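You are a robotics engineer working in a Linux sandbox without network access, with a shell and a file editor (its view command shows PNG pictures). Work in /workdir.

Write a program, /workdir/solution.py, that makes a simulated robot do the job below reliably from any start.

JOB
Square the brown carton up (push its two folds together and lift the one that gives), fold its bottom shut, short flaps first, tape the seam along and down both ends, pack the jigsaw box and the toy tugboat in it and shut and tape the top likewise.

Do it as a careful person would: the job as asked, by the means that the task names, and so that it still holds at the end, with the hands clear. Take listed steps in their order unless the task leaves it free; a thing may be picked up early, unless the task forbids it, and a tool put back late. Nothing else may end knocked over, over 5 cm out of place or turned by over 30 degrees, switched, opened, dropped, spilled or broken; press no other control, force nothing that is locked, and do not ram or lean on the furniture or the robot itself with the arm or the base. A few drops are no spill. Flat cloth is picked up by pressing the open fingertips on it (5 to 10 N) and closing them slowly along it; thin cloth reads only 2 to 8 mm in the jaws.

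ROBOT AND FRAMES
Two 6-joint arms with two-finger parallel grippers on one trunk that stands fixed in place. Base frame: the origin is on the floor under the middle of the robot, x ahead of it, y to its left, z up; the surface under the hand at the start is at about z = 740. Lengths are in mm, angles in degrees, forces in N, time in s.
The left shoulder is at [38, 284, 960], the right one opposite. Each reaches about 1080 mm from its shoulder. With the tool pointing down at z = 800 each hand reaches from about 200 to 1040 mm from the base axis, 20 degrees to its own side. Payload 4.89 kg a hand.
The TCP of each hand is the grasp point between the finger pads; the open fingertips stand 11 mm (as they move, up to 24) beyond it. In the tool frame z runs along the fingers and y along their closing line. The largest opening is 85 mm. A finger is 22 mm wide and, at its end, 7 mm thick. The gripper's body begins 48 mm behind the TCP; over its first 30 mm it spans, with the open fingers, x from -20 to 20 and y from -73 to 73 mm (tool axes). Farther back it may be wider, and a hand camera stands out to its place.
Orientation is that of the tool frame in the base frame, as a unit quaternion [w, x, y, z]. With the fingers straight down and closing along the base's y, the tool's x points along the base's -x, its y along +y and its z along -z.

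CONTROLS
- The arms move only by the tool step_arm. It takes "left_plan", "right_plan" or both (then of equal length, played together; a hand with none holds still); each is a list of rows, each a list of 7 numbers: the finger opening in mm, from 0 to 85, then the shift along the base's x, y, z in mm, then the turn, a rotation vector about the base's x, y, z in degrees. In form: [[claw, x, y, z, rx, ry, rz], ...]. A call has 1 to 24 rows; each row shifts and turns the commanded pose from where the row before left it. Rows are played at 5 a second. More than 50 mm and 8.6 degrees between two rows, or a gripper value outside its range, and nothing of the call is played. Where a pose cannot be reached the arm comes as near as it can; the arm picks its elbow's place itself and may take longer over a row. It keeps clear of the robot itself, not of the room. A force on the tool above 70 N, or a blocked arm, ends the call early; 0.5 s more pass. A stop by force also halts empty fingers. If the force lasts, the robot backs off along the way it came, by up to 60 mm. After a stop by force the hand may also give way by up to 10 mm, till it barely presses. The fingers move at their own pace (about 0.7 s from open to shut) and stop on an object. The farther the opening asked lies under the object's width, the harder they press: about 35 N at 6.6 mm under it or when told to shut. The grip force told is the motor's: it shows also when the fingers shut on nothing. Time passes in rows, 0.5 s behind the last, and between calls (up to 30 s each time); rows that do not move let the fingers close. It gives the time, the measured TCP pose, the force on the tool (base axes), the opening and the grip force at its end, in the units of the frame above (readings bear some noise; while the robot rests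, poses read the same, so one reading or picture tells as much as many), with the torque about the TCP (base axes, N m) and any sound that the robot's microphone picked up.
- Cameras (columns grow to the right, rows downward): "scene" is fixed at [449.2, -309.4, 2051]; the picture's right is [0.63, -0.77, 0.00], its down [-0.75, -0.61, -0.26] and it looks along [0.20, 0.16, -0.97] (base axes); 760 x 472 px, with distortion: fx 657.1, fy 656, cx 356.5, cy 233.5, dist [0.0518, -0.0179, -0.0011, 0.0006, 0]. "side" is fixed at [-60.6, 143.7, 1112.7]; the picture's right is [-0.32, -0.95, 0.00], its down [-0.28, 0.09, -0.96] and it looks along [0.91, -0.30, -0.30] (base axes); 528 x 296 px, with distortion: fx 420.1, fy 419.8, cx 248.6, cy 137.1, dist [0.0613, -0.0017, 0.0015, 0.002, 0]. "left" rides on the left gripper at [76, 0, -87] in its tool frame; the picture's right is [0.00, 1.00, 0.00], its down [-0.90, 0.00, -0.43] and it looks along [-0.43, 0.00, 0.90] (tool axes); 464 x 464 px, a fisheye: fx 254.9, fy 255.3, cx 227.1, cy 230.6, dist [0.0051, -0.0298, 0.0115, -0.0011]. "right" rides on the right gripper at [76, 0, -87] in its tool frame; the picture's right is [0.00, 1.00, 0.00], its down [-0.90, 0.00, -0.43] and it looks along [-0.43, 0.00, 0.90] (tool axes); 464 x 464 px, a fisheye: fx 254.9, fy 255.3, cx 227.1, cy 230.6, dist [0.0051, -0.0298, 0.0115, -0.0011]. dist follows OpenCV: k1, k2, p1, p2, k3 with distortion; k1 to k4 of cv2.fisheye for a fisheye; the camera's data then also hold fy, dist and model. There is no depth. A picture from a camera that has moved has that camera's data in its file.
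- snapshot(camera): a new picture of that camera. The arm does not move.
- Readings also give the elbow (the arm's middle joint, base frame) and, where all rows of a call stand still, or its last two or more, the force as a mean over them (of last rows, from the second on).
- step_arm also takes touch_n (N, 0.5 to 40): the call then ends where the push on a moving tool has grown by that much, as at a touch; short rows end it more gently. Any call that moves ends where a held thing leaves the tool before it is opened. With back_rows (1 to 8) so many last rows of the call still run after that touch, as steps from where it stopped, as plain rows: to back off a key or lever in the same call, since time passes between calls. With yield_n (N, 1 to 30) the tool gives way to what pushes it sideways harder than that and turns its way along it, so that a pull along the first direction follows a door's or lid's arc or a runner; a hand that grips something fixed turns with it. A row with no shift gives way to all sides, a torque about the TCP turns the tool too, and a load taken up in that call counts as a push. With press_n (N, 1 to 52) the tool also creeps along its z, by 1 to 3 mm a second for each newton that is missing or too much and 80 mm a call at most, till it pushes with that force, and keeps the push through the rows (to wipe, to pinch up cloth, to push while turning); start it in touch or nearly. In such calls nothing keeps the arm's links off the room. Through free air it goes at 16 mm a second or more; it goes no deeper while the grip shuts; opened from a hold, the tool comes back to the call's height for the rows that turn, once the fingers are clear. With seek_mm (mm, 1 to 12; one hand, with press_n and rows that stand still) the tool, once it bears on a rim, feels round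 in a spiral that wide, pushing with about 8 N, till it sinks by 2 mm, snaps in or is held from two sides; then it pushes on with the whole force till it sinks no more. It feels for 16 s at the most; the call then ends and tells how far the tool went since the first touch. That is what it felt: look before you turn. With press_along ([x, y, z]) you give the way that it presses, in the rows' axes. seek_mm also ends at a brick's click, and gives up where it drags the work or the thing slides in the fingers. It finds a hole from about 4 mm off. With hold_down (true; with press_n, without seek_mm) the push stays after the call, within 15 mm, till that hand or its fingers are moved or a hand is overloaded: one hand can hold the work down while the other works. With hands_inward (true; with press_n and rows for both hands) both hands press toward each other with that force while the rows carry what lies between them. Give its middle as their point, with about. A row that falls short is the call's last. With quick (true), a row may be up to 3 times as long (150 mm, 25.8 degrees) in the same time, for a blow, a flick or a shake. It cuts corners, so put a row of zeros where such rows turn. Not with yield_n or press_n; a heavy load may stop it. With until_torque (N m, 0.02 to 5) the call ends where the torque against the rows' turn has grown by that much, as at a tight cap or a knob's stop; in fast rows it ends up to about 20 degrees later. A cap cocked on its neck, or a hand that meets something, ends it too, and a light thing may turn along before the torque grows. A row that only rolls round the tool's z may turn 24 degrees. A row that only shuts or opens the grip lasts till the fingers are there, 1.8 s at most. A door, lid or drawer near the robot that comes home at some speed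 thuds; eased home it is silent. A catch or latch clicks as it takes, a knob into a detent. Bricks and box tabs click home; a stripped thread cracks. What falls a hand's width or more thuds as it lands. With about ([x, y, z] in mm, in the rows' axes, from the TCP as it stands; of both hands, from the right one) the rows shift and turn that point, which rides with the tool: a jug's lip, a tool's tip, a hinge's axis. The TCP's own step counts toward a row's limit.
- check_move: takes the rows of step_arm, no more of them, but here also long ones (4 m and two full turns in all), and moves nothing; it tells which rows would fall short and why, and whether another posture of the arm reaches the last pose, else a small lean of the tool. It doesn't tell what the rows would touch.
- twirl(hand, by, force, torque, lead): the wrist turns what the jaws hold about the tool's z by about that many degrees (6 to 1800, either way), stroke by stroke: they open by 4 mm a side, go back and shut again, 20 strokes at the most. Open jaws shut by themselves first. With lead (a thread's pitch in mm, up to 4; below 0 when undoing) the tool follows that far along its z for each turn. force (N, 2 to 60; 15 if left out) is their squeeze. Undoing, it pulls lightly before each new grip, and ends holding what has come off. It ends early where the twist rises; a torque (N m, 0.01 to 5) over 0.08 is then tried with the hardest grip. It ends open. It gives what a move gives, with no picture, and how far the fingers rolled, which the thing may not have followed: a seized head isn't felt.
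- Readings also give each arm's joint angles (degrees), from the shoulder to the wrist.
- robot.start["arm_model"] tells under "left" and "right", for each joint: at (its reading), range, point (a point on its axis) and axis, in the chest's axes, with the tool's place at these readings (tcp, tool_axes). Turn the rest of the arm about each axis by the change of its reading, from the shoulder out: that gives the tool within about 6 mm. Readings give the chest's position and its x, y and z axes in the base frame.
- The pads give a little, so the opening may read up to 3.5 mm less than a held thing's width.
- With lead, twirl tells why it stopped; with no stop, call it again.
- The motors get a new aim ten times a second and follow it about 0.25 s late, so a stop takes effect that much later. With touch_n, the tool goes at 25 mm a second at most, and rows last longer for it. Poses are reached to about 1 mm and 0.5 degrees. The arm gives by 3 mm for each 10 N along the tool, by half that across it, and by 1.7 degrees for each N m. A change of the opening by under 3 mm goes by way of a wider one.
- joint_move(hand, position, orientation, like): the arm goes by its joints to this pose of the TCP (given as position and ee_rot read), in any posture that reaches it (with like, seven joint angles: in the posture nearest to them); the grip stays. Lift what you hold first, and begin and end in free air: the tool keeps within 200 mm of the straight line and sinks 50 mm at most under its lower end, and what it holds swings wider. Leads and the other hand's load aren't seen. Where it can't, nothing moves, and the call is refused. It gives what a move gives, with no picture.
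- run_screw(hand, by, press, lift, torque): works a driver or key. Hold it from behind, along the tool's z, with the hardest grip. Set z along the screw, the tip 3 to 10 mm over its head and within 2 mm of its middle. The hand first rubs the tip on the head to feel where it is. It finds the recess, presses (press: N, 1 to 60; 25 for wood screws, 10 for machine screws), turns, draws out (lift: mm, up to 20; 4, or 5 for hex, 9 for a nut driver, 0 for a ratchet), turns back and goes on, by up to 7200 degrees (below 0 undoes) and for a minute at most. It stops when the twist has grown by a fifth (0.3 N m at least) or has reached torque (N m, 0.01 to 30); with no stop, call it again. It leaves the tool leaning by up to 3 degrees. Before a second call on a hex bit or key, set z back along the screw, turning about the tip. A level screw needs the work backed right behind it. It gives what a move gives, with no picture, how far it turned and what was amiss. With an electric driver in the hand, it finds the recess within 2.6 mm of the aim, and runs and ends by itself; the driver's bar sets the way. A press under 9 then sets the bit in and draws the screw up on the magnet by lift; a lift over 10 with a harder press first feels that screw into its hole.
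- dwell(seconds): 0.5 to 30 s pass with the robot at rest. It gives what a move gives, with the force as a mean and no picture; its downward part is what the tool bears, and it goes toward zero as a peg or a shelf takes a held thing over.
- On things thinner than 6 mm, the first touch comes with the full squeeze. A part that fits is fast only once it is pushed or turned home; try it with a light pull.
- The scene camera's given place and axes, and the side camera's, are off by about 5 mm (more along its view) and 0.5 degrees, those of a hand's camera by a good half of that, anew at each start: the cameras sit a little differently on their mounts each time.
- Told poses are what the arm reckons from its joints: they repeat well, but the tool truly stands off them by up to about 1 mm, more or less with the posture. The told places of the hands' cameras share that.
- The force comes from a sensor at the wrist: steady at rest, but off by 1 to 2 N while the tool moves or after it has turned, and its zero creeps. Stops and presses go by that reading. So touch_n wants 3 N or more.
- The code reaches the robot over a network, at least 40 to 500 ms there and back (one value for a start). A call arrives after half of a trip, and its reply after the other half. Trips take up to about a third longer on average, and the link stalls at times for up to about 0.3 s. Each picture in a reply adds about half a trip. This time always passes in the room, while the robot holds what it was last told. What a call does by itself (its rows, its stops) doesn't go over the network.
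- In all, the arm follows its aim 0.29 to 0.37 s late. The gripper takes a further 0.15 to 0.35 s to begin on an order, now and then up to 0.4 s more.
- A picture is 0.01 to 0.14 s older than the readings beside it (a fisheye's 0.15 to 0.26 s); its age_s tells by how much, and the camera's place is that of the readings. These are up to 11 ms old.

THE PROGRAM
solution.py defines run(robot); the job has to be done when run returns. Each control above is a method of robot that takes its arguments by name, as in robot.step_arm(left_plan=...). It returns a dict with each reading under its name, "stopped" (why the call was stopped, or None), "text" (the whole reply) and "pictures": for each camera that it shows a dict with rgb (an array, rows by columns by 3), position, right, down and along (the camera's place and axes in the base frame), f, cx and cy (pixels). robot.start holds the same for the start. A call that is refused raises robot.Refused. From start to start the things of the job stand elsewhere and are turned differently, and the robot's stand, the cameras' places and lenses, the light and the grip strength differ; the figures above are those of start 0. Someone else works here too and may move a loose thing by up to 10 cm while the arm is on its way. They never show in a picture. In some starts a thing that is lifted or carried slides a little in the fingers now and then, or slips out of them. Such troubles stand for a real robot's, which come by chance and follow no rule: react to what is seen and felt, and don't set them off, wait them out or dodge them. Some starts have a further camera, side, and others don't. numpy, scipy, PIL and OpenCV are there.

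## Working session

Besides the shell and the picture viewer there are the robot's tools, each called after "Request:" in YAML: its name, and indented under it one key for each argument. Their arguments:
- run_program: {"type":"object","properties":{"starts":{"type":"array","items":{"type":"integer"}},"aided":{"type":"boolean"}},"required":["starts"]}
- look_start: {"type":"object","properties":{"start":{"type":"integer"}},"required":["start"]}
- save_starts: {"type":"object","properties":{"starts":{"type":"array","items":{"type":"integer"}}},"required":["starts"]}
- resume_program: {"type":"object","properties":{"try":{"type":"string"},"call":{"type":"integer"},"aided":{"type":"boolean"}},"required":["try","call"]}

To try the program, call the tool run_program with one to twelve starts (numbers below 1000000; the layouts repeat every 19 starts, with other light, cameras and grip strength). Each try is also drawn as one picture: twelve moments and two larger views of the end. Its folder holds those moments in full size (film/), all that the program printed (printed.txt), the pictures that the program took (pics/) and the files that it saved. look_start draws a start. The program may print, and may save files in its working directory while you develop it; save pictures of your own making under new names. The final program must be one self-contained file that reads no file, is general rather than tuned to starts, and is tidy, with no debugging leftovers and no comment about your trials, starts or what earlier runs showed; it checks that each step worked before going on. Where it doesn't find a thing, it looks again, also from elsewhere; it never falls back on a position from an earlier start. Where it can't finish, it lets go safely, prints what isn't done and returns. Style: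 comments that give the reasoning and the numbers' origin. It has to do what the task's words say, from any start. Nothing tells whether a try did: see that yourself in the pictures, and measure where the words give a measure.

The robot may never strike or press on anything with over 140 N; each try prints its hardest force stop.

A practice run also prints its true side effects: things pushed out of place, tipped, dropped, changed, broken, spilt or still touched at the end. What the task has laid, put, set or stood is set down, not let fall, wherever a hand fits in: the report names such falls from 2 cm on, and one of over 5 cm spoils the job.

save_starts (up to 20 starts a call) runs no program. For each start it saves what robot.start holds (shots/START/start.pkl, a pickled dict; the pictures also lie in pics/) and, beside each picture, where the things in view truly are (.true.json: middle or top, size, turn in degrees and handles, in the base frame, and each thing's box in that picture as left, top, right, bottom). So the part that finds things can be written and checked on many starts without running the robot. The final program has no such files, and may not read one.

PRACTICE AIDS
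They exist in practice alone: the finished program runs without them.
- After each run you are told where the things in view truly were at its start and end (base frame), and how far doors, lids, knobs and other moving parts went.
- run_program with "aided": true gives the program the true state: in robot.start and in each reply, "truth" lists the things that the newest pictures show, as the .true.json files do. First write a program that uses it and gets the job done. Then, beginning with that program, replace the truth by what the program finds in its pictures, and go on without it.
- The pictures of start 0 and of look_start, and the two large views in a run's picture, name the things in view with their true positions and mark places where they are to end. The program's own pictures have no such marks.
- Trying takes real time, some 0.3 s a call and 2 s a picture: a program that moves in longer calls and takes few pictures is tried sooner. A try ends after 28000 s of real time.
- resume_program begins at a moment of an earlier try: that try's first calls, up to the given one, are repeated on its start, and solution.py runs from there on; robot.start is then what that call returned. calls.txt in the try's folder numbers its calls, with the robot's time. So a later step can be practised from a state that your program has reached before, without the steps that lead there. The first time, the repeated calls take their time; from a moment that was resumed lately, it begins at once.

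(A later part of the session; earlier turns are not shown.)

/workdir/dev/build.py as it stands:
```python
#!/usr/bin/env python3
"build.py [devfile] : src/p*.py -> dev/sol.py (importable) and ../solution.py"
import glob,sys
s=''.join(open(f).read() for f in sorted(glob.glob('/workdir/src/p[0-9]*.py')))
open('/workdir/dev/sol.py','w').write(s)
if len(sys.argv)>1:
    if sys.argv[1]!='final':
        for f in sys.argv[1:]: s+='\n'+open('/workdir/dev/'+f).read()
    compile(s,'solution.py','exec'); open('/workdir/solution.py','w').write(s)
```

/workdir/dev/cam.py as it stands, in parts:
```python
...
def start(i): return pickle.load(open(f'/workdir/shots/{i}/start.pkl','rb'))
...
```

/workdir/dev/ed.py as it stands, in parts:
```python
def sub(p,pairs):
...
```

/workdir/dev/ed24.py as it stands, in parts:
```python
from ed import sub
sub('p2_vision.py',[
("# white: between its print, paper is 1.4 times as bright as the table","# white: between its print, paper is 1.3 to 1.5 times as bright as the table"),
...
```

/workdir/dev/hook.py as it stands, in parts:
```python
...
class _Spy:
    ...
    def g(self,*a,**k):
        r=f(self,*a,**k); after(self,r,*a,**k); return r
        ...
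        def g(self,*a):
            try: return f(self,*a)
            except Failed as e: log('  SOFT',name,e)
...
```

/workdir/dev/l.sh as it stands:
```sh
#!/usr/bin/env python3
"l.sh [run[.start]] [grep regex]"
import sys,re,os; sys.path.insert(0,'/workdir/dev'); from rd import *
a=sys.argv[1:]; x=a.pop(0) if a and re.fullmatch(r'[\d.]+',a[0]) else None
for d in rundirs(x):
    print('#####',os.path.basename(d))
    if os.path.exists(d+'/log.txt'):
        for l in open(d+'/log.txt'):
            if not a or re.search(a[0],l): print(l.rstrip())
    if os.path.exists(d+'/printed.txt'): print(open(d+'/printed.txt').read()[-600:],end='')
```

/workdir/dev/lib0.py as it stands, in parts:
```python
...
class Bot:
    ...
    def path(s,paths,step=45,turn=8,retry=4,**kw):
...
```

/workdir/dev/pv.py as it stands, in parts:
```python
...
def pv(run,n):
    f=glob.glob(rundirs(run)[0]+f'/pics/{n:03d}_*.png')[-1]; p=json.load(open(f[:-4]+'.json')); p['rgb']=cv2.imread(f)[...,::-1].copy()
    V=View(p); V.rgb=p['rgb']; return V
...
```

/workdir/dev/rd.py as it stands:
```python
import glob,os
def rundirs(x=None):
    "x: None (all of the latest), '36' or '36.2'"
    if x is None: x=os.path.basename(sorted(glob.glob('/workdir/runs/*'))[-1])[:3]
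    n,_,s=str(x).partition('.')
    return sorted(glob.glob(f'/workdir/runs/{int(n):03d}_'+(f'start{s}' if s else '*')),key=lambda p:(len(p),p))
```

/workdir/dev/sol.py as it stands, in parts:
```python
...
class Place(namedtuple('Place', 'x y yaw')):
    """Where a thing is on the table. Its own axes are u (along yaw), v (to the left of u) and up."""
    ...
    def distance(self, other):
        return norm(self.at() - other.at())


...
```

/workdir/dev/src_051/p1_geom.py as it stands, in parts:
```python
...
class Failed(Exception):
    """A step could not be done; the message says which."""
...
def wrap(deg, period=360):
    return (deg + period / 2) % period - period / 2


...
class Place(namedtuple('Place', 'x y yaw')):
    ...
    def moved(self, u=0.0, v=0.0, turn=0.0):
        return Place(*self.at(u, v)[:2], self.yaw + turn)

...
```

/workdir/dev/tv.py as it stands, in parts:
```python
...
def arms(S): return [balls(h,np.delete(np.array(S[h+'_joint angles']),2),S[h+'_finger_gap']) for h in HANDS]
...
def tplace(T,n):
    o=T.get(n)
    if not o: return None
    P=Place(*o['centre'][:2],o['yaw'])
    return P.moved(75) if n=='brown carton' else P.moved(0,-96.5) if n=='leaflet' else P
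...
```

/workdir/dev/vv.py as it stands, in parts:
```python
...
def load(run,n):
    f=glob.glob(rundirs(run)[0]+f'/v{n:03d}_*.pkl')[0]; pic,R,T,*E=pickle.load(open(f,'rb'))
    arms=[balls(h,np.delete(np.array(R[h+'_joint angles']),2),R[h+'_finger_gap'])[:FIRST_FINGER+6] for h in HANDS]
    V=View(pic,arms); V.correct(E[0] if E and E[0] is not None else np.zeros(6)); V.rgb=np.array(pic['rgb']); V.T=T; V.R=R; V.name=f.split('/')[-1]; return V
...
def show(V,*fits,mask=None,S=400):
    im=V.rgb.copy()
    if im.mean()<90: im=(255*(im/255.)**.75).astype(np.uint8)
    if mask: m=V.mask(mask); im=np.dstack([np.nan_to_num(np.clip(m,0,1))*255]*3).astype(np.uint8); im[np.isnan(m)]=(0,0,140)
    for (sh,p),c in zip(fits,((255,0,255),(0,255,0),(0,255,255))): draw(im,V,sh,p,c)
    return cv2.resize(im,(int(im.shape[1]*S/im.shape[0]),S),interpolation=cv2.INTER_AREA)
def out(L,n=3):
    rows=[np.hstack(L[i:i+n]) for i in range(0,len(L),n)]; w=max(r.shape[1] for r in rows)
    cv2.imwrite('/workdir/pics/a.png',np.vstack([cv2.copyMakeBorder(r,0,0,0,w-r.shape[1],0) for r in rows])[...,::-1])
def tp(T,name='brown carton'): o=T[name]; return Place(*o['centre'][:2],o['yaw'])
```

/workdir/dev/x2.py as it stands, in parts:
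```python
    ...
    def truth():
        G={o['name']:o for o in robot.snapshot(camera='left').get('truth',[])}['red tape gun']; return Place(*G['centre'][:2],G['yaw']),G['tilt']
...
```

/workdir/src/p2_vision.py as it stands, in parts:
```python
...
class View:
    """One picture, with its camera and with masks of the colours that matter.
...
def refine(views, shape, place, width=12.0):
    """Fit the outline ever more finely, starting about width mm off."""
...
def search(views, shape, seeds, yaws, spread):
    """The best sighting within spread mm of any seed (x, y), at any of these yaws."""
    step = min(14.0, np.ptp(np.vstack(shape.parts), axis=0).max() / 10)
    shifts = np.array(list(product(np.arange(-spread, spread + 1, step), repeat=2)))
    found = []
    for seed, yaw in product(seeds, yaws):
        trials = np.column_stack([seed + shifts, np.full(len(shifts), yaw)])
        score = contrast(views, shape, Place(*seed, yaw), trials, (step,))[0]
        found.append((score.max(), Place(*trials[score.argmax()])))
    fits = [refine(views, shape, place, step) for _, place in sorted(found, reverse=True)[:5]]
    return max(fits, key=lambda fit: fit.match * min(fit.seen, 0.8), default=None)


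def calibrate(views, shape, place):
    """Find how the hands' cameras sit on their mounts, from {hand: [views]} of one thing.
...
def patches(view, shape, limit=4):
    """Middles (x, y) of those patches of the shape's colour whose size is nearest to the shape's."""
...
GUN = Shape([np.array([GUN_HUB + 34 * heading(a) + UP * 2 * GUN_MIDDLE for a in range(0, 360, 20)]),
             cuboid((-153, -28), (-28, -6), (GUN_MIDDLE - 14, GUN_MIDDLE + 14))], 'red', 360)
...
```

```bash
cd /workdir; sed -n 1,342p src/p5_job.py; cat dev/vv.py dev/pv.py; cat dev/t11.py; ls runs/052_start101 | head -60
```

```text
# ---------------------------------------------------------------- the job

TOY_LOAD = np.array([(x, 0, 22, 36) for x in (-42, 0, 42)], float)     # with room for it to slide down
# What the fingers may read on each thing: its widths where they pinch it, less 3.5 mm for the pads.
GRIP_WIDTHS = {'carton': (1.3, 5.7), 'gun': (18, 26), 'jigsaw box': (35, 58), 'toy tugboat': (17, 48)}
SPREAD = range(-36, -5, 6)     # where the long top flaps may rest after they have been bent outward
TRIES = 4
GOOD_MATCH = 0.55       # a true outline scores 0.7 to 1, a chance one under 0.4


class Job:
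    def __init__(self, robot):
        self.room = Room()
        self.plan = Planner(self.room)
        self.arms = Arms(robot, self.room)
        self.places, self.shapes = {}, {}
        self.scene_error = np.zeros(3)      # what to add to a place found by the scene camera
        self.spot = None                    # where the carton is to stand
        self.homes = {}                     # where things lay before they were dragged or dropped
        self.measured = set()               # things whose places come from a close look
        self.taken = {}                     # for each hand with the gun or a toy: (name, grip on the table)
        self.clamped = False                # the carton is between the hands
        self.holding_down = False           # the left hand is keeping the long flaps shut
        self.again = False                  # the step in hand has failed before
        self.turning = None                 # the clamp with which the carton is turned over

    # ------------------------------------------------------------ finding things

    def note(self, name, place, shape=None):
        """Remember where a thing is, also as an obstacle."""
        self.places[name], self.shapes[name] = place, shape or self.shapes[name]
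        self.room.put(name, place, *([np.vstack(self.shapes[name].parts)] if name == 'carton' else BLOCKS[name]))

    def free_hands(self):
        return [hand for hand in HANDS if hand not in self.arms.loads and not (hand == 'left' and self.holding_down)]

    def spotted(self, views, shapes, near=None):
        """The best (sighting, shape) of any of the shapes anywhere in the views, or None."""
        found = []
        for shape in shapes:
            seeds = [seed for view in views for seed in patches(view, shape)] + ([near.at()[:2]] if near else [])
            sighting = search(views, shape, seeds, np.arange(0, shape.period, 12), 70 if shape.colour == 'card' else 45)
            if sighting and sighting.match > GOOD_MATCH and sighting.seen > 0.6:
                found.append((sighting, shape))
        return max(found, key=lambda item: item[0].match, default=None)

    def find(self, name, *shapes):
        """Look for a thing with the scene camera; failing that, with the hands' cameras from several places."""
        shapes = shapes or TOYS.get(name) or [self.shapes[name]]
        shapes = shapes[::2] if len(shapes) > 3 else shapes     # from afar, neighbours look alike
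        before = self.places.get(name)
        free = self.free_hands()
        self.arms.park(*free)
        found, shift = self.spotted([self.arms.view('scene')], shapes, before), self.scene_error
        centre = self.places.get('carton', Place(700, -100, -45))
        for u, v in ((0, 0), (330, 50), (-330, 0)) * (found is None):
            target = centre.at(u, v)
            for hand in sorted(free, key=lambda hand: norm(target - arm_base(hand)[1])):
                if found is None and self.look_at(hand, target, 430):
                    found, shift = self.spotted([self.arms.view(hand)], shapes, before), np.zeros(3)
                    self.arms.park(hand)
        if found is None:
            raise Failed(f"can't find the {name}")
        place, shape = found[0].place, found[1]
        usual = before.yaw if before else -45
        self.measured.discard(name)
        self.note(name, Place(*(place.at() + shift)[:2], usual + wrap(place.yaw - usual, shape.period)), shape)

    def look_at(self, hand, target, distance, rolls=(180, 120, -120, 60, -60, 0), side=None, slants=(15, 30, 45)):
        """Put a hand's camera over target, slanting toward side or else the arm's base; False if it can't."""
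        toward = unit((arm_base(hand)[1] - target) * [1, 1, 0])
        side = toward if side is None else side
        options = [looking(target, target + distance * (UP * cosd(slant) + side * sind(slant)), rot(UP, roll) @ toward)
                   for slant in slants for roll in rolls]
        other = {OTHER[hand]: self.arms.aims[OTHER[hand]]}
        margin, aim = self.room.best(options, lambda aim: [{hand: aim, **other}], floor=0)
        if aim is not None:
            self.arms.travel({hand: aim})
        return aim is not None

    def check(self, name, hands, shapes=None):
        """Measure a thing anew from where these hands are. False if it isn't near where it was.

        shapes are the ways it may look by now, as its creases spring back.
        """
        views, place = [self.arms.view(hand) for hand in hands], self.places[name]
        shapes = shapes or TOYS.get(name) or [self.shapes[name]]

        def best(start):
            return max([(refine(views, shape, start, 10), shape) for shape in shapes], key=lambda item: item[0].match)
        fit, shape = best(place)
        if fit.match < 0.85:
            nearby = search(views, shape, [place.at()[:2]], place.yaw + np.array([-10, 0, 10]), 42)
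            fit, shape = max((fit, shape), best(nearby.place), key=lambda item: item[0].match)
        self.watch_others(name, views)
        if fit.match < GOOD_MATCH or fit.seen < 0.25:
            return False
        # A hand's camera is off by 3 to 5 mm, in another direction from each side. If the thing has
        # stayed put since it was last measured or held, the new look only corrects its place in part.
        if name in self.measured and place.distance(fit.place) < 10 and abs(place.yaw - fit.place.yaw) < 4:
            self.note(name, place.toward(fit.place, np.clip(fit.seen - 0.4, 0.1, 0.5)), shape)
        else:
            self.note(name, fit.place, shape)
            self.measured = self.measured | {name} if fit.seen > 0.55 else self.measured - {name}
        return True

    def watch_others(self, name, views):
        """Follow the small things, should someone have moved them."""
        for other in {'gun', *TOYS} & set(self.room.blocks) - {name}:
            shape, place = self.shapes[other], self.places[other]
            for view in views:
                score, seen = contrast([view], shape, place, np.array([place]), (8.0, 12.0))
                if seen[0] > 0.7 and score[0] < 0.3:
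                    found = self.spotted([view], [shape], place)
                    if found and 20 < place.distance(found[0].place) < 160:
                        self.note(other, found[0].place)
                        self.measured.discard(other)
                        break

    def measure(self, name, shapes=None):
        """Take a look at a thing from high over it, where all of its outline shows."""
        self.measured.discard(name)
        for _ in range(2):
            top = np.vstack(self.shapes[name].parts)[:, 2].max()
            target = self.places[name].at(z=TABLE + top * 0.7)
            for hand in sorted(self.free_hands(), key=lambda hand: norm(target - arm_base(hand)[1])):
                self.arms.park(*[other for other in self.free_hands() if other != hand])
                if self.look_at(hand, target, 300) and self.check(name, [hand], shapes) and name in self.measured:
                    return self.places[name]
            self.find(name, *shapes or ())
        raise Failed(f"can't get a good look at the {name}")

    def approach(self, name, hover, shapes=None):
        """Take the hands to hover(place) over a thing and measure it from there.

        Someone may have moved it meanwhile, so go on until it lies where the hands expect it.
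        """
        from_above = False
        for _ in range(4):
            place = self.places[name]
            goals = hover(place)
            self.arms.travel(goals)
            # The look from above counts for more than one from here, where only a corner may show.
            if from_above and self.still_there(name, goals):
                return place
            if not self.check(name, goals, shapes):
                self.find(name, *shapes or ())
            from_above = name not in self.measured
            if from_above:
                self.measure(name, shapes)
            elif place.distance(self.places[name]) < 30 and abs(place.yaw - self.places[name].yaw) < 8:
                return self.places[name]
        raise Failed(f"can't get a good look at the {name}")

    def still_there(self, name, hands):
        """Whether as much of a thing's outline as these hands see is right to about a centimetre."""
        views, place = [self.arms.view(hand) for hand in hands], self.places[name]
        score, seen = contrast(views, self.shapes[name], place, np.array([place]), (7.0, 10.0))
        return score[0] >= 0.5 * seen[0] - 0.02

    def confirm(self, name, hands):
        """A last look before a thing is touched, in case it was moved while the hands came down."""
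        if not self.still_there(name, hands):
            self.measured.discard(name)
            raise Failed(f"the {name} isn't where it was")

    @staticmethod
    def chosen(choice, what):
        margin, option = choice
        if margin < -4:     # the balls are drawn about this much too big
            raise Failed(f'there is no room to {what}')
        return option

    def survey(self):
        """Take the arms out of the scene camera's way, and find everything."""
        # Until the leaflet has been seen, the hands keep above its height everywhere.
        self.room.put('leaflet', Place(0, 0, 0), cuboid((500, 1500), both(900), (0, 270)))
        self.arms.nudge({hand: UP * max(0, 1070 - self.arms.aims[hand].p[2]) for hand in HANDS})
        self.arms.park(*HANDS)
        view = self.arms.view('scene')
        for name, (shape, *_) in {'carton': [FLAT_CARTON], 'gun': [GUN], **TOYS}.items():
            found = self.spotted([view], [shape])
            if found:
                self.note(name, found[0].place, shape)
            else:
                self.find(name, shape)
        carton = self.places['carton']
        leaflet = self.find_leaflet(view, carton)
        self.room.put('leaflet', leaflet, *LEAFLET_BLOCKS, BEHIND_LEAFLET)
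        # The flat carton's outline is the same both ways round. Its bottom flaps lie toward the table's front.
        carton = carton._replace(yaw=leaflet.yaw + wrap(carton.yaw - leaflet.yaw, 180))
        self.note('carton', carton)
        # A close look at the carton tells by how much the scene camera is off (up to 25 mm).
        close_views = self.calibrate_cameras()
        shift = self.places['carton'].at() - carton.at()
        if norm(shift) < 30:
            self.scene_error = shift
            self.room.shift(shift, but='carton')
            for name in ('gun', *TOYS):
                self.places[name] = Place(*(self.places[name].at() + shift)[:2], self.places[name].yaw)
        view.eye = view.eye + self.scene_error
        self.room.edges = table_edges([view, *close_views], self.places['carton'].at())

    def find_leaflet(self, view, carton):
        """It stands square to the table, behind the carton. If view doesn't show it, ask the hands' cameras."""
        for hand in (None, *HANDS):
            if hand and self.look_at(hand, carton.at(), 480):
                view = self.arms.view(hand)
                self.arms.park(hand)
            for normal, _ in table_edges([view], carton.at())[:1]:
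                inward = np.degrees(np.arctan2(normal[1], normal[0]))
                fits = [search([view], LEAFLET, [(carton.at() + 290 * heading(yaw + 90))[:2]], [yaw], 200)
                        for yaw in wrap(inward - 90 + np.array([0, 90, -90]))]
                fit = max(fits, key=lambda fit: fit.match * min(fit.seen, 0.8))
                if fit.match > 0.3:     # its print spoils the outline: it scores 0.6 or more, chance under 0.2
                    return fit.place
        raise Failed("can't find the leaflet")

    def calibrate_cameras(self):
        """Look at the flat carton twice with each hand, rolled opposite ways. Returns the views."""
        for _ in range(3):
            views = {}
            for hand in HANDS:
                self.arms.park(OTHER[hand])
                views[hand] = [self.arms.view(hand) for rolls in ((90, 120, 60), (-90, -120, -60))
                               if self.look_at(hand, self.places['carton'].at(), 270, rolls)]
            every = views['left'] + views['right']
            start = search(every, FLAT_CARTON, [self.places['carton'].at()[:2]], [self.places['carton'].yaw], 28)
            place, errors = calibrate(views, FLAT_CARTON, start.place)
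            # All views agree afterwards, unless the carton was moved between them.
            if len(every) > 2 and all(judge([view], FLAT_CARTON, place).match > 0.7 for view in every):
                self.arms.camera_errors = errors
                self.note('carton', place)
                self.measured.add('carton')
                return every
            self.find('carton')
        raise Failed("the hands' cameras don't agree on the carton's place")

    # ------------------------------------------------------------ handling things

    def descend(self, step, what, touch=5):
        """The last of the way to step, slowly enough to stop at anything that is met."""
        if self.arms.move(step, stride=10, touch=touch, settle=1):
            raise Failed(f'a finger came down on {what}')

    def expect_held(self, name, *hands):
        least, most = GRIP_WIDTHS[name]
        for hand in hands:
            if not least < self.arms.pose(hand).gap < most:
                raise Failed(f"the {hand} hand isn't holding the {name}")

    def pinch(self, name, *hands):
        self.arms.set_gap(0, *hands)
        self.expect_held(name, *hands)

    def set_down(self, above, depth, name):
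        """Lower what the hands hold from the step above, by depth at most, until it rests."""
        self.arms.move(above, stride=20)
        if not self.arms.move(shifted(above, UP * -depth), stride=3, touch=3):
            raise Failed(f"didn't feel the {name} touch down")
        for hand in above:
            self.arms.loads.pop(hand, None)

    def reach_for(self, name, step_at, short=0):
        """Bring open hands to step_at(the thing's place), or so many mm short of it; returns that step."""
        hands = list(step_at(self.places[name]))
        self.arms.park(*set(self.free_hands()) - set(hands))
        step = step_at(self.approach(name, lambda place: hovering(step_at(place))))
        near = shifted(step, UP * short)
        self.arms.move(backed(near, 50))
        self.descend(near, f'the {name}', 4)
        self.confirm(name, hands)
        return step

    def pick_up(self, name, hand, aim_at, load):
        grip = self.reach_for(name, lambda place: {hand: aim_at(place)})[hand]
        self.pinch(name, hand)
        self.arms.loads[hand], self.taken[hand] = load, (name, grip)
        self.room.remove(name)
        self.arms.nudge({hand: UP * 80}, stride=20, settle=1)

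    def put_back(self, hand):
        """Lay the gun or a toy down where it was picked up."""
        arms, (name, grip) = self.arms, self.taken[hand]
        arms.travel({hand: grip.opened(0).plus(UP * 80)})
        # If it has turned in the fingers it touches early, and is pressed level again.
        arms.move({hand: grip.opened(0).plus(UP * 10)}, stride=10, touch=14)
        arms.nudge({hand: UP * -20}, stride=3, touch=3)
        del arms.loads[hand], self.taken[hand]
        self.note(name, self.places[name])
        self.measured.discard(name)
        arms.set_gap(grip.gap, hand)
        arms.move({hand: arms.aims[hand].back(60)}, hovering({hand: arms.aims[hand]}), settle=1)

    def drag(self, name, goal):
        """Slide a thing over the table to goal, or a part of the way."""
        arms = self.arms
        goal, hold = self.plan.drag(name, self.places[name], goal)
        step = self.reach_for(name, lambda place: holding(place, hold), 0 if hold.pinch else 15)
        press = dict.fromkeys(step, 0)
        for hand, aim in step.items():
            if hold.pinch:
                self.pinch(name, hand)
            elif arms.move({hand: aim.plus(UP * -12)}, touch=4, stride=4):
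                # Press with 13 N. Arm and fingers give by 0.3 mm a newton along the tool and by 1.1 across it.
                press[hand] = arms.aims[hand].p[2] - aim.p[2] - 13 * (1.1 - 0.8 * aim.R[2, 2] ** 2)
            else:
                raise Failed(f"didn't feel the {name} under the fingers")
        self.homes.setdefault(name, self.places[name])
        path = dragging(self.places[name], goal, hold)
        arms.move(*[{hand: aim.plus(UP * press[hand]).opened(arms.aims[hand].gap) for hand, aim in stage.items()}
                    for stage in path], stride=8, settle=2)
        self.note(name, goal)
        self.measured.discard(name)
        clear = shifted(path[-1], UP * (0 if hold.pinch else 15))
        arms.move(clear, stride=10)
        arms.move(backed(clear, 50), hovering(path[-1]), settle=1)
        if not self.check(name, step):
            self.find(name)

    def fetch(self, name, room_at):
        """If there is no room to work on a thing where it lies, drag it to where there is."""
        for _ in range(7):
            if name not in self.measured and (self.again or room_at(self.places[name]) < 0):
                self.measure(name)
            if room_at(self.places[name]) >= 0:
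                return
            self.drag(name, self.plan.nearer(name, self.places[name], room_at))
        raise Failed(f"the {name} doesn't come within reach")

    # ------------------------------------------------------------ squaring the carton and standing it up

    def arrange(self):
        """If the gun lies out of reach, fetch it now: later the standing carton is in the arm's way."""
        self.fetch('carton', self.plan.squaring)
        if self.plan.taking_gun(self.places['gun']) < 0:
            spot = self.work_spots()[0][1]
            self.fetch('gun', lambda place: self.room_for_gun(place, spot))

    def square(self):
"helpers to replay saved views"
from sol import *
from rd import *
import pickle,cam,time,glob
def load(run,n):
    f=glob.glob(rundirs(run)[0]+f'/v{n:03d}_*.pkl')[0]; pic,R,T,*E=pickle.load(open(f,'rb'))
    arms=[balls(h,np.delete(np.array(R[h+'_joint angles']),2),R[h+'_finger_gap'])[:FIRST_FINGER+6] for h in HANDS]
    V=View(pic,arms); V.correct(E[0] if E and E[0] is not None else np.zeros(6)); V.rgb=np.array(pic['rgb']); V.T=T; V.R=R; V.name=f.split('/')[-1]; return V
def draw(im,view,shape,place,col=(255,0,255),k=1):
    P,_=outline(shape,place,view.eye)
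    for x,y in view.project(place.points(P)): cv2.circle(im,(int(x*8*k),int(y*8*k)),10,col,-1,shift=3)
def show(V,*fits,mask=None,S=400):
    im=V.rgb.copy()
    if im.mean()<90: im=(255*(im/255.)**.75).astype(np.uint8)
    if mask: m=V.mask(mask); im=np.dstack([np.nan_to_num(np.clip(m,0,1))*255]*3).astype(np.uint8); im[np.isnan(m)]=(0,0,140)
    for (sh,p),c in zip(fits,((255,0,255),(0,255,0),(0,255,255))): draw(im,V,sh,p,c)
    return cv2.resize(im,(int(im.shape[1]*S/im.shape[0]),S),interpolation=cv2.INTER_AREA)
def out(L,n=3):
    rows=[np.hstack(L[i:i+n]) for i in range(0,len(L),n)]; w=max(r.shape[1] for r in rows)
    cv2.imwrite('/workdir/pics/a.png',np.vstack([cv2.copyMakeBorder(r,0,0,0,w-r.shape[1],0) for r in rows])[...,::-1])
def tp(T,name='brown carton'): o=T[name]; return Place(*o['centre'][:2],o['yaw'])
"views from pics/ of a final run"
from sol import *
from rd import *
import json
def pv(run,n):
    f=glob.glob(rundirs(run)[0]+f'/pics/{n:03d}_*.png')[-1]; p=json.load(open(f[:-4]+'.json')); p['rgb']=cv2.imread(f)[...,::-1].copy()
    V=View(p); V.rgb=p['rgb']; return V
from vv import show,out,draw
from vv import *
import re,os
rows=[]
for d in sorted(glob.glob('/workdir/runs/04[48]_start*')):
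    if not os.path.exists(d+'/log.txt'): continue
    run=str(int(d.split('/')[-1][:3]))+'.'+d.split('start')[-1]
    ns=[int(x) for x in re.findall(r'check#(\d+) gun',open(d+'/log.txt').read())][:2]
    sc=[int(os.path.basename(f)[1:4]) for f in sorted(glob.glob(d+'/v*_scene.pkl'))][:1]
    o=[]
    for n in sc+ns:
        V=load(run,n)
        if 'red tape gun' not in V.T: continue
        t=tp(V.T,'red tape gun'); s=''
        for lo,hi in ((.45,.75),(.35,.58),(.3,.5)):
            V.masks['red']=np.where(V.known,ramp(V.red-.5*V.yellow,lo,hi),np.nan).astype(np.float32)
            f=refine([V],GUN,t,20 if n in sc else 10); s+=f' {f.match:.2f}'
        o.append(s+f' s{f.seen:.1f}')
    print(run,' |'.join(o))
calls.txt
ck0.pkl
ck1.pkl
ck99.pkl
film
film.png
log.txt
pics
printed.txt
solution.py
v004_scene.pkl
v008_left.pkl
v011_left.pkl
v018_right.pkl
v021_right.pkl
v024_right.pkl
v028_right.pkl
v031_right.pkl
v042_right.pkl
v045_right.pkl
v048_right.pkl
v059_right.pkl
v062_right.pkl
v065_right.pkl
v076_right.pkl
v079_right.pkl
v082_right.pkl
v090_scene.pkl
```

```bash
cd /workdir/dev; ./l.sh 52.101 | head -70
```

```text
##### 052_start101
== 0 find the things call 0 t=0 real=0 C[616,-41,742] y-61 t0 W=2
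  calib err [-1.2,-1.7,0.1]
  edges [(41, 245), (-49, 19)] leaflet [942,153,784] true [936,153,873] shift [-8,-17,0]
== 1 bring them within reach call 21 t=70 real=78 C[616,-41,742] y-61 t0 W=2
  check#24 gun True m0.94 s1.00 [858,-356,211] err[-131.5,-118.9,0.4]
  plan drag gun [858,-356,211] -> [878,-390,271] ['right'] False [-71,0,-71]
  check#28 gun True m0.60 s1.00 [859,-355,212] err[-130.5,-118.3,0.6]
  confirm#31 0.68/0.94
  FAIL#32 Failed("didn't feel the gun under the fingers") drag:1643 < fetch:1663 < arrange:1673 C[616,-41,742] y-61 t0 W=2
  let go C[616,-41,742] y-61 t0 W=2
== 1 bring them within reach call 38 t=141 real=163 C[616,-41,742] y-61 t0 W=2
  check#42 carton True m0.95 s0.85 [653,-108,-60] err[0.4,-1.3,1.0] C[616,-41,742] y-61 t0 W=2
  plan drag gun [859,-355,212] -> [879,-389,272] ['right'] False [-71,0,-71]
  check#45 gun True m0.60 s1.00 [859,-355,212] err[-129.8,-118.2,0.7]
  confirm#48 0.67/0.93
  FAIL#49 Failed("didn't feel the gun under the fingers") drag:1643 < fetch:1663 < arrange:1673 C[616,-41,742] y-61 t0 W=2
  let go C[616,-41,742] y-61 t0 W=2
== 1 bring them within reach call 55 t=213 real=257 C[616,-41,742] y-61 t0 W=2
  check#59 carton True m0.93 s0.86 [653,-108,-60] err[0.5,-1.2,1.2] C[616,-41,742] y-61 t0 W=2
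  plan drag gun [859,-355,212] -> [880,-389,272] ['right'] False [-71,0,-71]
  check#62 gun True m0.63 s1.00 [857,-356,212] err[-131.7,-119.2,0.8]
  confirm#65 0.67/0.94
  FAIL#66 Failed("didn't feel the gun under the fingers") drag:1643 < fetch:1663 < arrange:1673 C[616,-41,742] y-61 t0 W=2
  let go C[616,-41,742] y-61 t0 W=2
== 1 bring them within reach call 72 t=286 real=359 C[616,-41,742] y-61 t0 W=2
  check#76 carton True m0.94 s0.86 [653,-108,-60] err[0.4,-1.6,1.2] C[616,-41,742] y-61 t0 W=2
  plan drag gun [857,-356,212] -> [878,-390,272] ['right'] False [-71,0,-71]
  check#79 gun True m0.63 s1.00 [856,-357,212] err[-132.5,-119.8,0.7]
  confirm#82 0.68/0.93
  FAIL#83 Failed("didn't feel the gun under the fingers") drag:1643 < fetch:1663 < arrange:1673 C[616,-41,742] y-61 t0 W=2
  let go C[616,-41,742] y-61 t0 W=2
== 99 end call 90 t=354 real=451 C[616,-41,742] y-61 t0 W=2
Trouble while trying to bring them within reach: didn't feel the gun under the fingers.
Trouble while trying to bring them within reach: didn't feel the gun under the fingers.
Trouble while trying to bring them within reach: didn't feel the gun under the fingers.
Trouble while trying to bring them within reach: didn't feel the gun under the fingers.
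Not done: bring them within reach; square the carton up; stand it bottom up; set it straight; put the tape gun back.
```

```bash
cd /workdir/dev; cat > t16.py <<'E'
from vv import *
L=[]
for n in (4,24,28):
    V=load('52.101',n); t=tp(V.T,'red tape gun') if 'red tape gun' in V.T else None
    print(n,t)
    f=refine([V],GUN,Place(858,-356,211),10); print(' flip',f)
    if t: g=refine([V],GUN,t,10); print(' true',g)
    L+=[show(V,(GUN,f.place),(GUN,g.place)),show(V,mask='red')]
out(L,2)
E
timeout 100 python t16.py
```

```text
4 Place(x=989.0, y=-237.0, yaw=31.0)
 flip Sighting(place=Place(x=np.float64(860.38176), y=np.float64(-348.648), yaw=np.float64(210.49127810085986)), match=np.float64(0.5644551714261373), seen=np.float64(1.0))
 true Sighting(place=Place(x=np.float64(998.568), y=np.float64(-227.648), yaw=np.float64(30.577159652849737)), match=np.float64(0.7775314033031463), seen=np.float64(0.7692307692307693))
24 Place(x=989.0, y=-237.0, yaw=31.0)
 flip Sighting(place=Place(x=np.float64(857.41344), y=np.float64(-356.0), yaw=np.float64(211.4455736991476)), match=np.float64(0.6405402024586996), seen=np.float64(1.0))
 true Sighting(place=Place(x=np.float64(990.5407999999999), y=np.float64(-234.28), yaw=np.float64(31.620536311927008)), match=np.float64(0.898780902226766), seen=np.float64(1.0))
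28 Place(x=989.0, y=-237.0, yaw=31.0)
 flip Sighting(place=Place(x=np.float64(859.6489599999999), y=np.float64(-354.81632), yaw=np.float64(211.81082288790464)), match=np.float64(0.5945528944333395), seen=np.float64(1.0))
 true Sighting(place=Place(x=np.float64(987.2815999999999), y=np.float64(-234.84672), yaw=np.float64(32.146771311865116)), match=np.float64(0.9158011476198832), seen=np.float64(1.0))
```

View /workdir/pics/a.png

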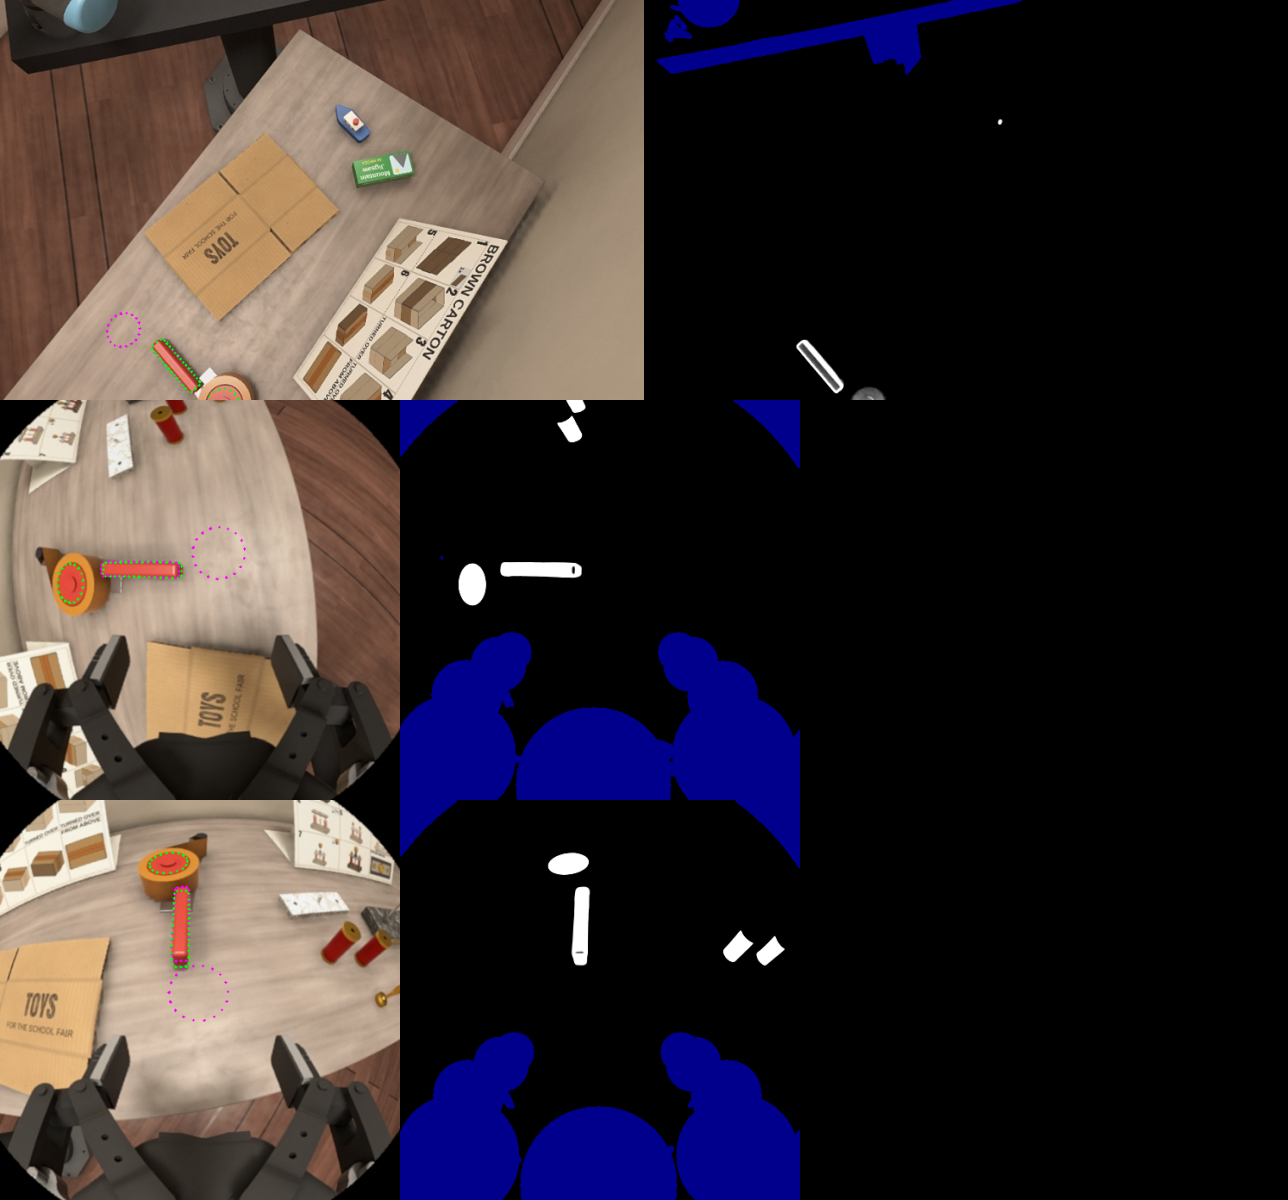

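```bash
cd /workdir/dev; grep -n "class Place" -A32 ../src/p1_geom.py; cat > e.py <<'E'
from ed import sub
sub('p2_vision.py',[("""    fits = [refine(views, shape, place, step) for _, place in sorted(found, reverse=True)[:5]]
    return max(fits,""","""    fits = [refine(views, shape, place, step) for _, place in sorted(found, reverse=True)[:5]]
    if shape is GUN:    # its handle alone makes a fair fit either way round, so try it end for end as well
        turned = [fit.place.moved(*2 * GUN.parts[1].mean(0)[:2], 180) for fit in fits]
        fits += [refine(views, shape, place._replace(yaw=wrap(place.yaw)), step) for place in turned]
    return max(fits,""")])
sub('p5_job.py',[("""            sighting = search(views, shape, seeds, np.arange(0, shape.period, 12), 70 if shape.colour == 'card' else 45)
""","""            spread = {'card': 70, 'red': 84}.get(shape.colour, 45)      # how far a patch may be from the thing's middle
            sighting = search(views, shape, seeds, np.arange(0, shape.period, 12), spread)
"""),
("""            else:
                raise Failed(f"didn't feel the {name} under the fingers")""","""            else:
                self.measured.discard(name)
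                raise Failed(f"didn't feel the {name} under the fingers")""")])
E
python e.py; ./build.py; cat t12.py; ls ../shots | wc -l
```

```text
69:class Place(namedtuple('Place', 'x y yaw')):
70-    """Where a thing is on the table. Its own axes are u (along yaw), v (to the left of u) and up."""
71-
72-    @property
73-    def u(self):
74-        return heading(self.yaw)
75-
76-    @property
77-    def v(self):
78-        return heading(self.yaw + 90)
79-
80-    def at(self, u=0.0, v=0.0, z=TABLE):
81-        return np.array([self.x, self.y, z]) + u * self.u + v * self.v
82-
83-    def points(self, local):
84-        """Base coordinates of points given as (u, v, height over the table)."""
85-        return self.at() + np.asarray(local, float) @ rot(UP, self.yaw).T
86-
87-    def pose(self, aim):
88-        """The same for a hand's pose."""
89-        return aim._replace(p=self.points(aim.p), R=rot(UP, self.yaw) @ aim.R)
90-
91-    def moved(self, u=0.0, v=0.0, turn=0.0):
92-        return Place(*self.at(u, v)[:2], self.yaw + turn)
93-
94-    def toward(self, other, share):
95-        return Place(*(np.array(self) + share * (np.array(other) - np.array(self))))
96-
97-    def distance(self, other):
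98-        return norm(self.at() - other.at())
99-
100-
101-class Aim(namedtuple('Aim', 'p R gap')):
from tv import *
import os
for i in sorted(map(int,os.listdir('/workdir/shots')))[:60]:
    S=cam.start(i); T=cam.truth(i); V=View(S['pictures']['scene'],arms(S)); t=tplace(T,'red tape gun'); s=''
    for lo,hi in ((.45,.75),(.35,.58)):
        V.masks['red']=np.where(V.known,ramp(V.red-.5*V.yellow,lo,hi),np.nan).astype(np.float32)
        f=search([V],GUN,patches(V,GUN),np.arange(0,360,12),45)
        s+=' none' if not f else f' m{f.match:.2f} s{f.seen:.2f} d{t.distance(f.place) if t else -1:.0f} a{(np.nan_to_num(V.masks["red"])>.5).sum()}'
    print(i,s,flush=True)
19
```

```bash
cd /workdir/dev; nproc; cat > t17.py <<'E'
from tv import *
import os,time,glob,re
from vv import load,tp
from pv import pv
def sp(V,near=None):
    t=time.time(); f=search([V],GUN,patches(V,GUN),np.arange(0,360,12),84); return f,time.time()-t
for i in sorted(map(int,os.listdir('/workdir/shots'))):
    S=cam.start(i); T=cam.truth(i); V=View(S['pictures']['scene'],arms(S)); t=tplace(T,'red tape gun')
    f,dt=sp(V)
    print(i,'none' if not f else f'm{f.match:.2f} s{f.seen:.2f} d{t.distance(f.place) if t else -1:.0f} dy{wrap(t.yaw-f.place.yaw) if t else 0:.0f} {dt:.1f}s',flush=True)
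for n in (4,24,28):
    V=load('52.101',n); f,dt=sp(V); print(n,np.round(f.place),round(f.match,2),round(f.seen,2),dt)
    f=search([V],GUN,[np.array([858,-356.])],211+np.array([-10,0,10]),42); print('  ',np.round(f.place),round(f.match,2))
for s in range(100,112):
    n=min(int(os.path.basename(f)[:3]) for f in glob.glob(f'/workdir/runs/051_start{s}/pics/*_scene.png') if int(os.path.basename(f)[:3])>0)
    V=pv(f'51.{s}',n); f,dt=sp(V); print(s,n,np.round(f.place),round(f.match,2),round(f.seen,2))
E
timeout 200 python t17.py
```

```text
2
0 m0.92 s1.00 d11 dy-1 0.5s
1 m0.92 s1.00 d17 dy-2 0.4s
2 m0.88 s0.55 d9 dy-4 0.4s
3 m0.90 s1.00 d-1 dy0 0.5s
4 m0.94 s1.00 d-1 dy0 0.5s
5 m0.42 s0.99 d-1 dy0 0.4s
6 m0.87 s0.57 d-1 dy0 0.5s
7 m0.93 s1.00 d-1 dy0 0.4s
8 m0.65 s0.59 d-1 dy0 0.4s
9 m0.91 s1.00 d-1 dy0 0.4s
10 m0.89 s1.00 d-1 dy0 0.4s
11 m0.93 s1.00 d-1 dy0 0.5s
12 m0.88 s1.00 d-1 dy0 0.4s
13 m0.98 s0.54 d-1 dy0 0.3s
14 m0.89 s1.00 d-1 dy0 0.4s
15 m0.46 s0.84 d-1 dy0 0.4s
16 m0.93 s1.00 d-1 dy0 0.5s
17 m0.62 s0.80 d-1 dy0 0.5s
18 m0.93 s1.00 d-1 dy0 0.5s
4 [ 998. -227.   31.] 0.77 0.78 0.3469092845916748
   [ 999. -228.   31.] 0.78
24 [ 990. -234.   32.] 0.9 1.0 0.5857312679290771
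   [ 990. -234.   32.] 0.9
28 [ 987. -235.   32.] 0.92 1.0 0.504075288772583
   [ 987. -235.   32.] 0.92
100 5 [ 917. -260.   54.] 0.93 1.0
101 5 [ 998. -227.   31.] 0.77 0.78
102 5 [ 984. -349.   61.] 0.94 1.0
103 5 [ 857. -591.    9.] 0.92 1.0
104 5 [ 992. -246.   42.] 0.89 1.0
105 5 [1184. -294.   44.] 0.93 1.0
106 5 [1032. -460.   53.] 0.9 0.94
107 6 [ 978. -419.   67.] 0.93 1.0
108 5 [1064. -279.   29.] 0.91 1.0
109 5 [1017. -201.   35.] 0.93 1.0
110 5 [ 962. -326.   61.] 0.89 0.49
111 5 [1100.   84.  111.] 0.92 1.0
```

```bash
cd /workdir/dev; timeout 100 python mock.py 6 2>&1 | tail -3; ./build.py final; cp -r ../src ../src_053; cd ..; python -m pyflakes solution.py 2>&1 | head; awk 'length>121' solution.py | wc -l; wc -l solution.py; grep -n -i "hook\|pickle\|open(\|truth" solution.py | head
```

```text
layout 6: The carton is packed and taped.
   sim 1049 s, cpu 24 s (8, 'tape')
python3.13: No module named pyflakes
0
2225 solution.py
```

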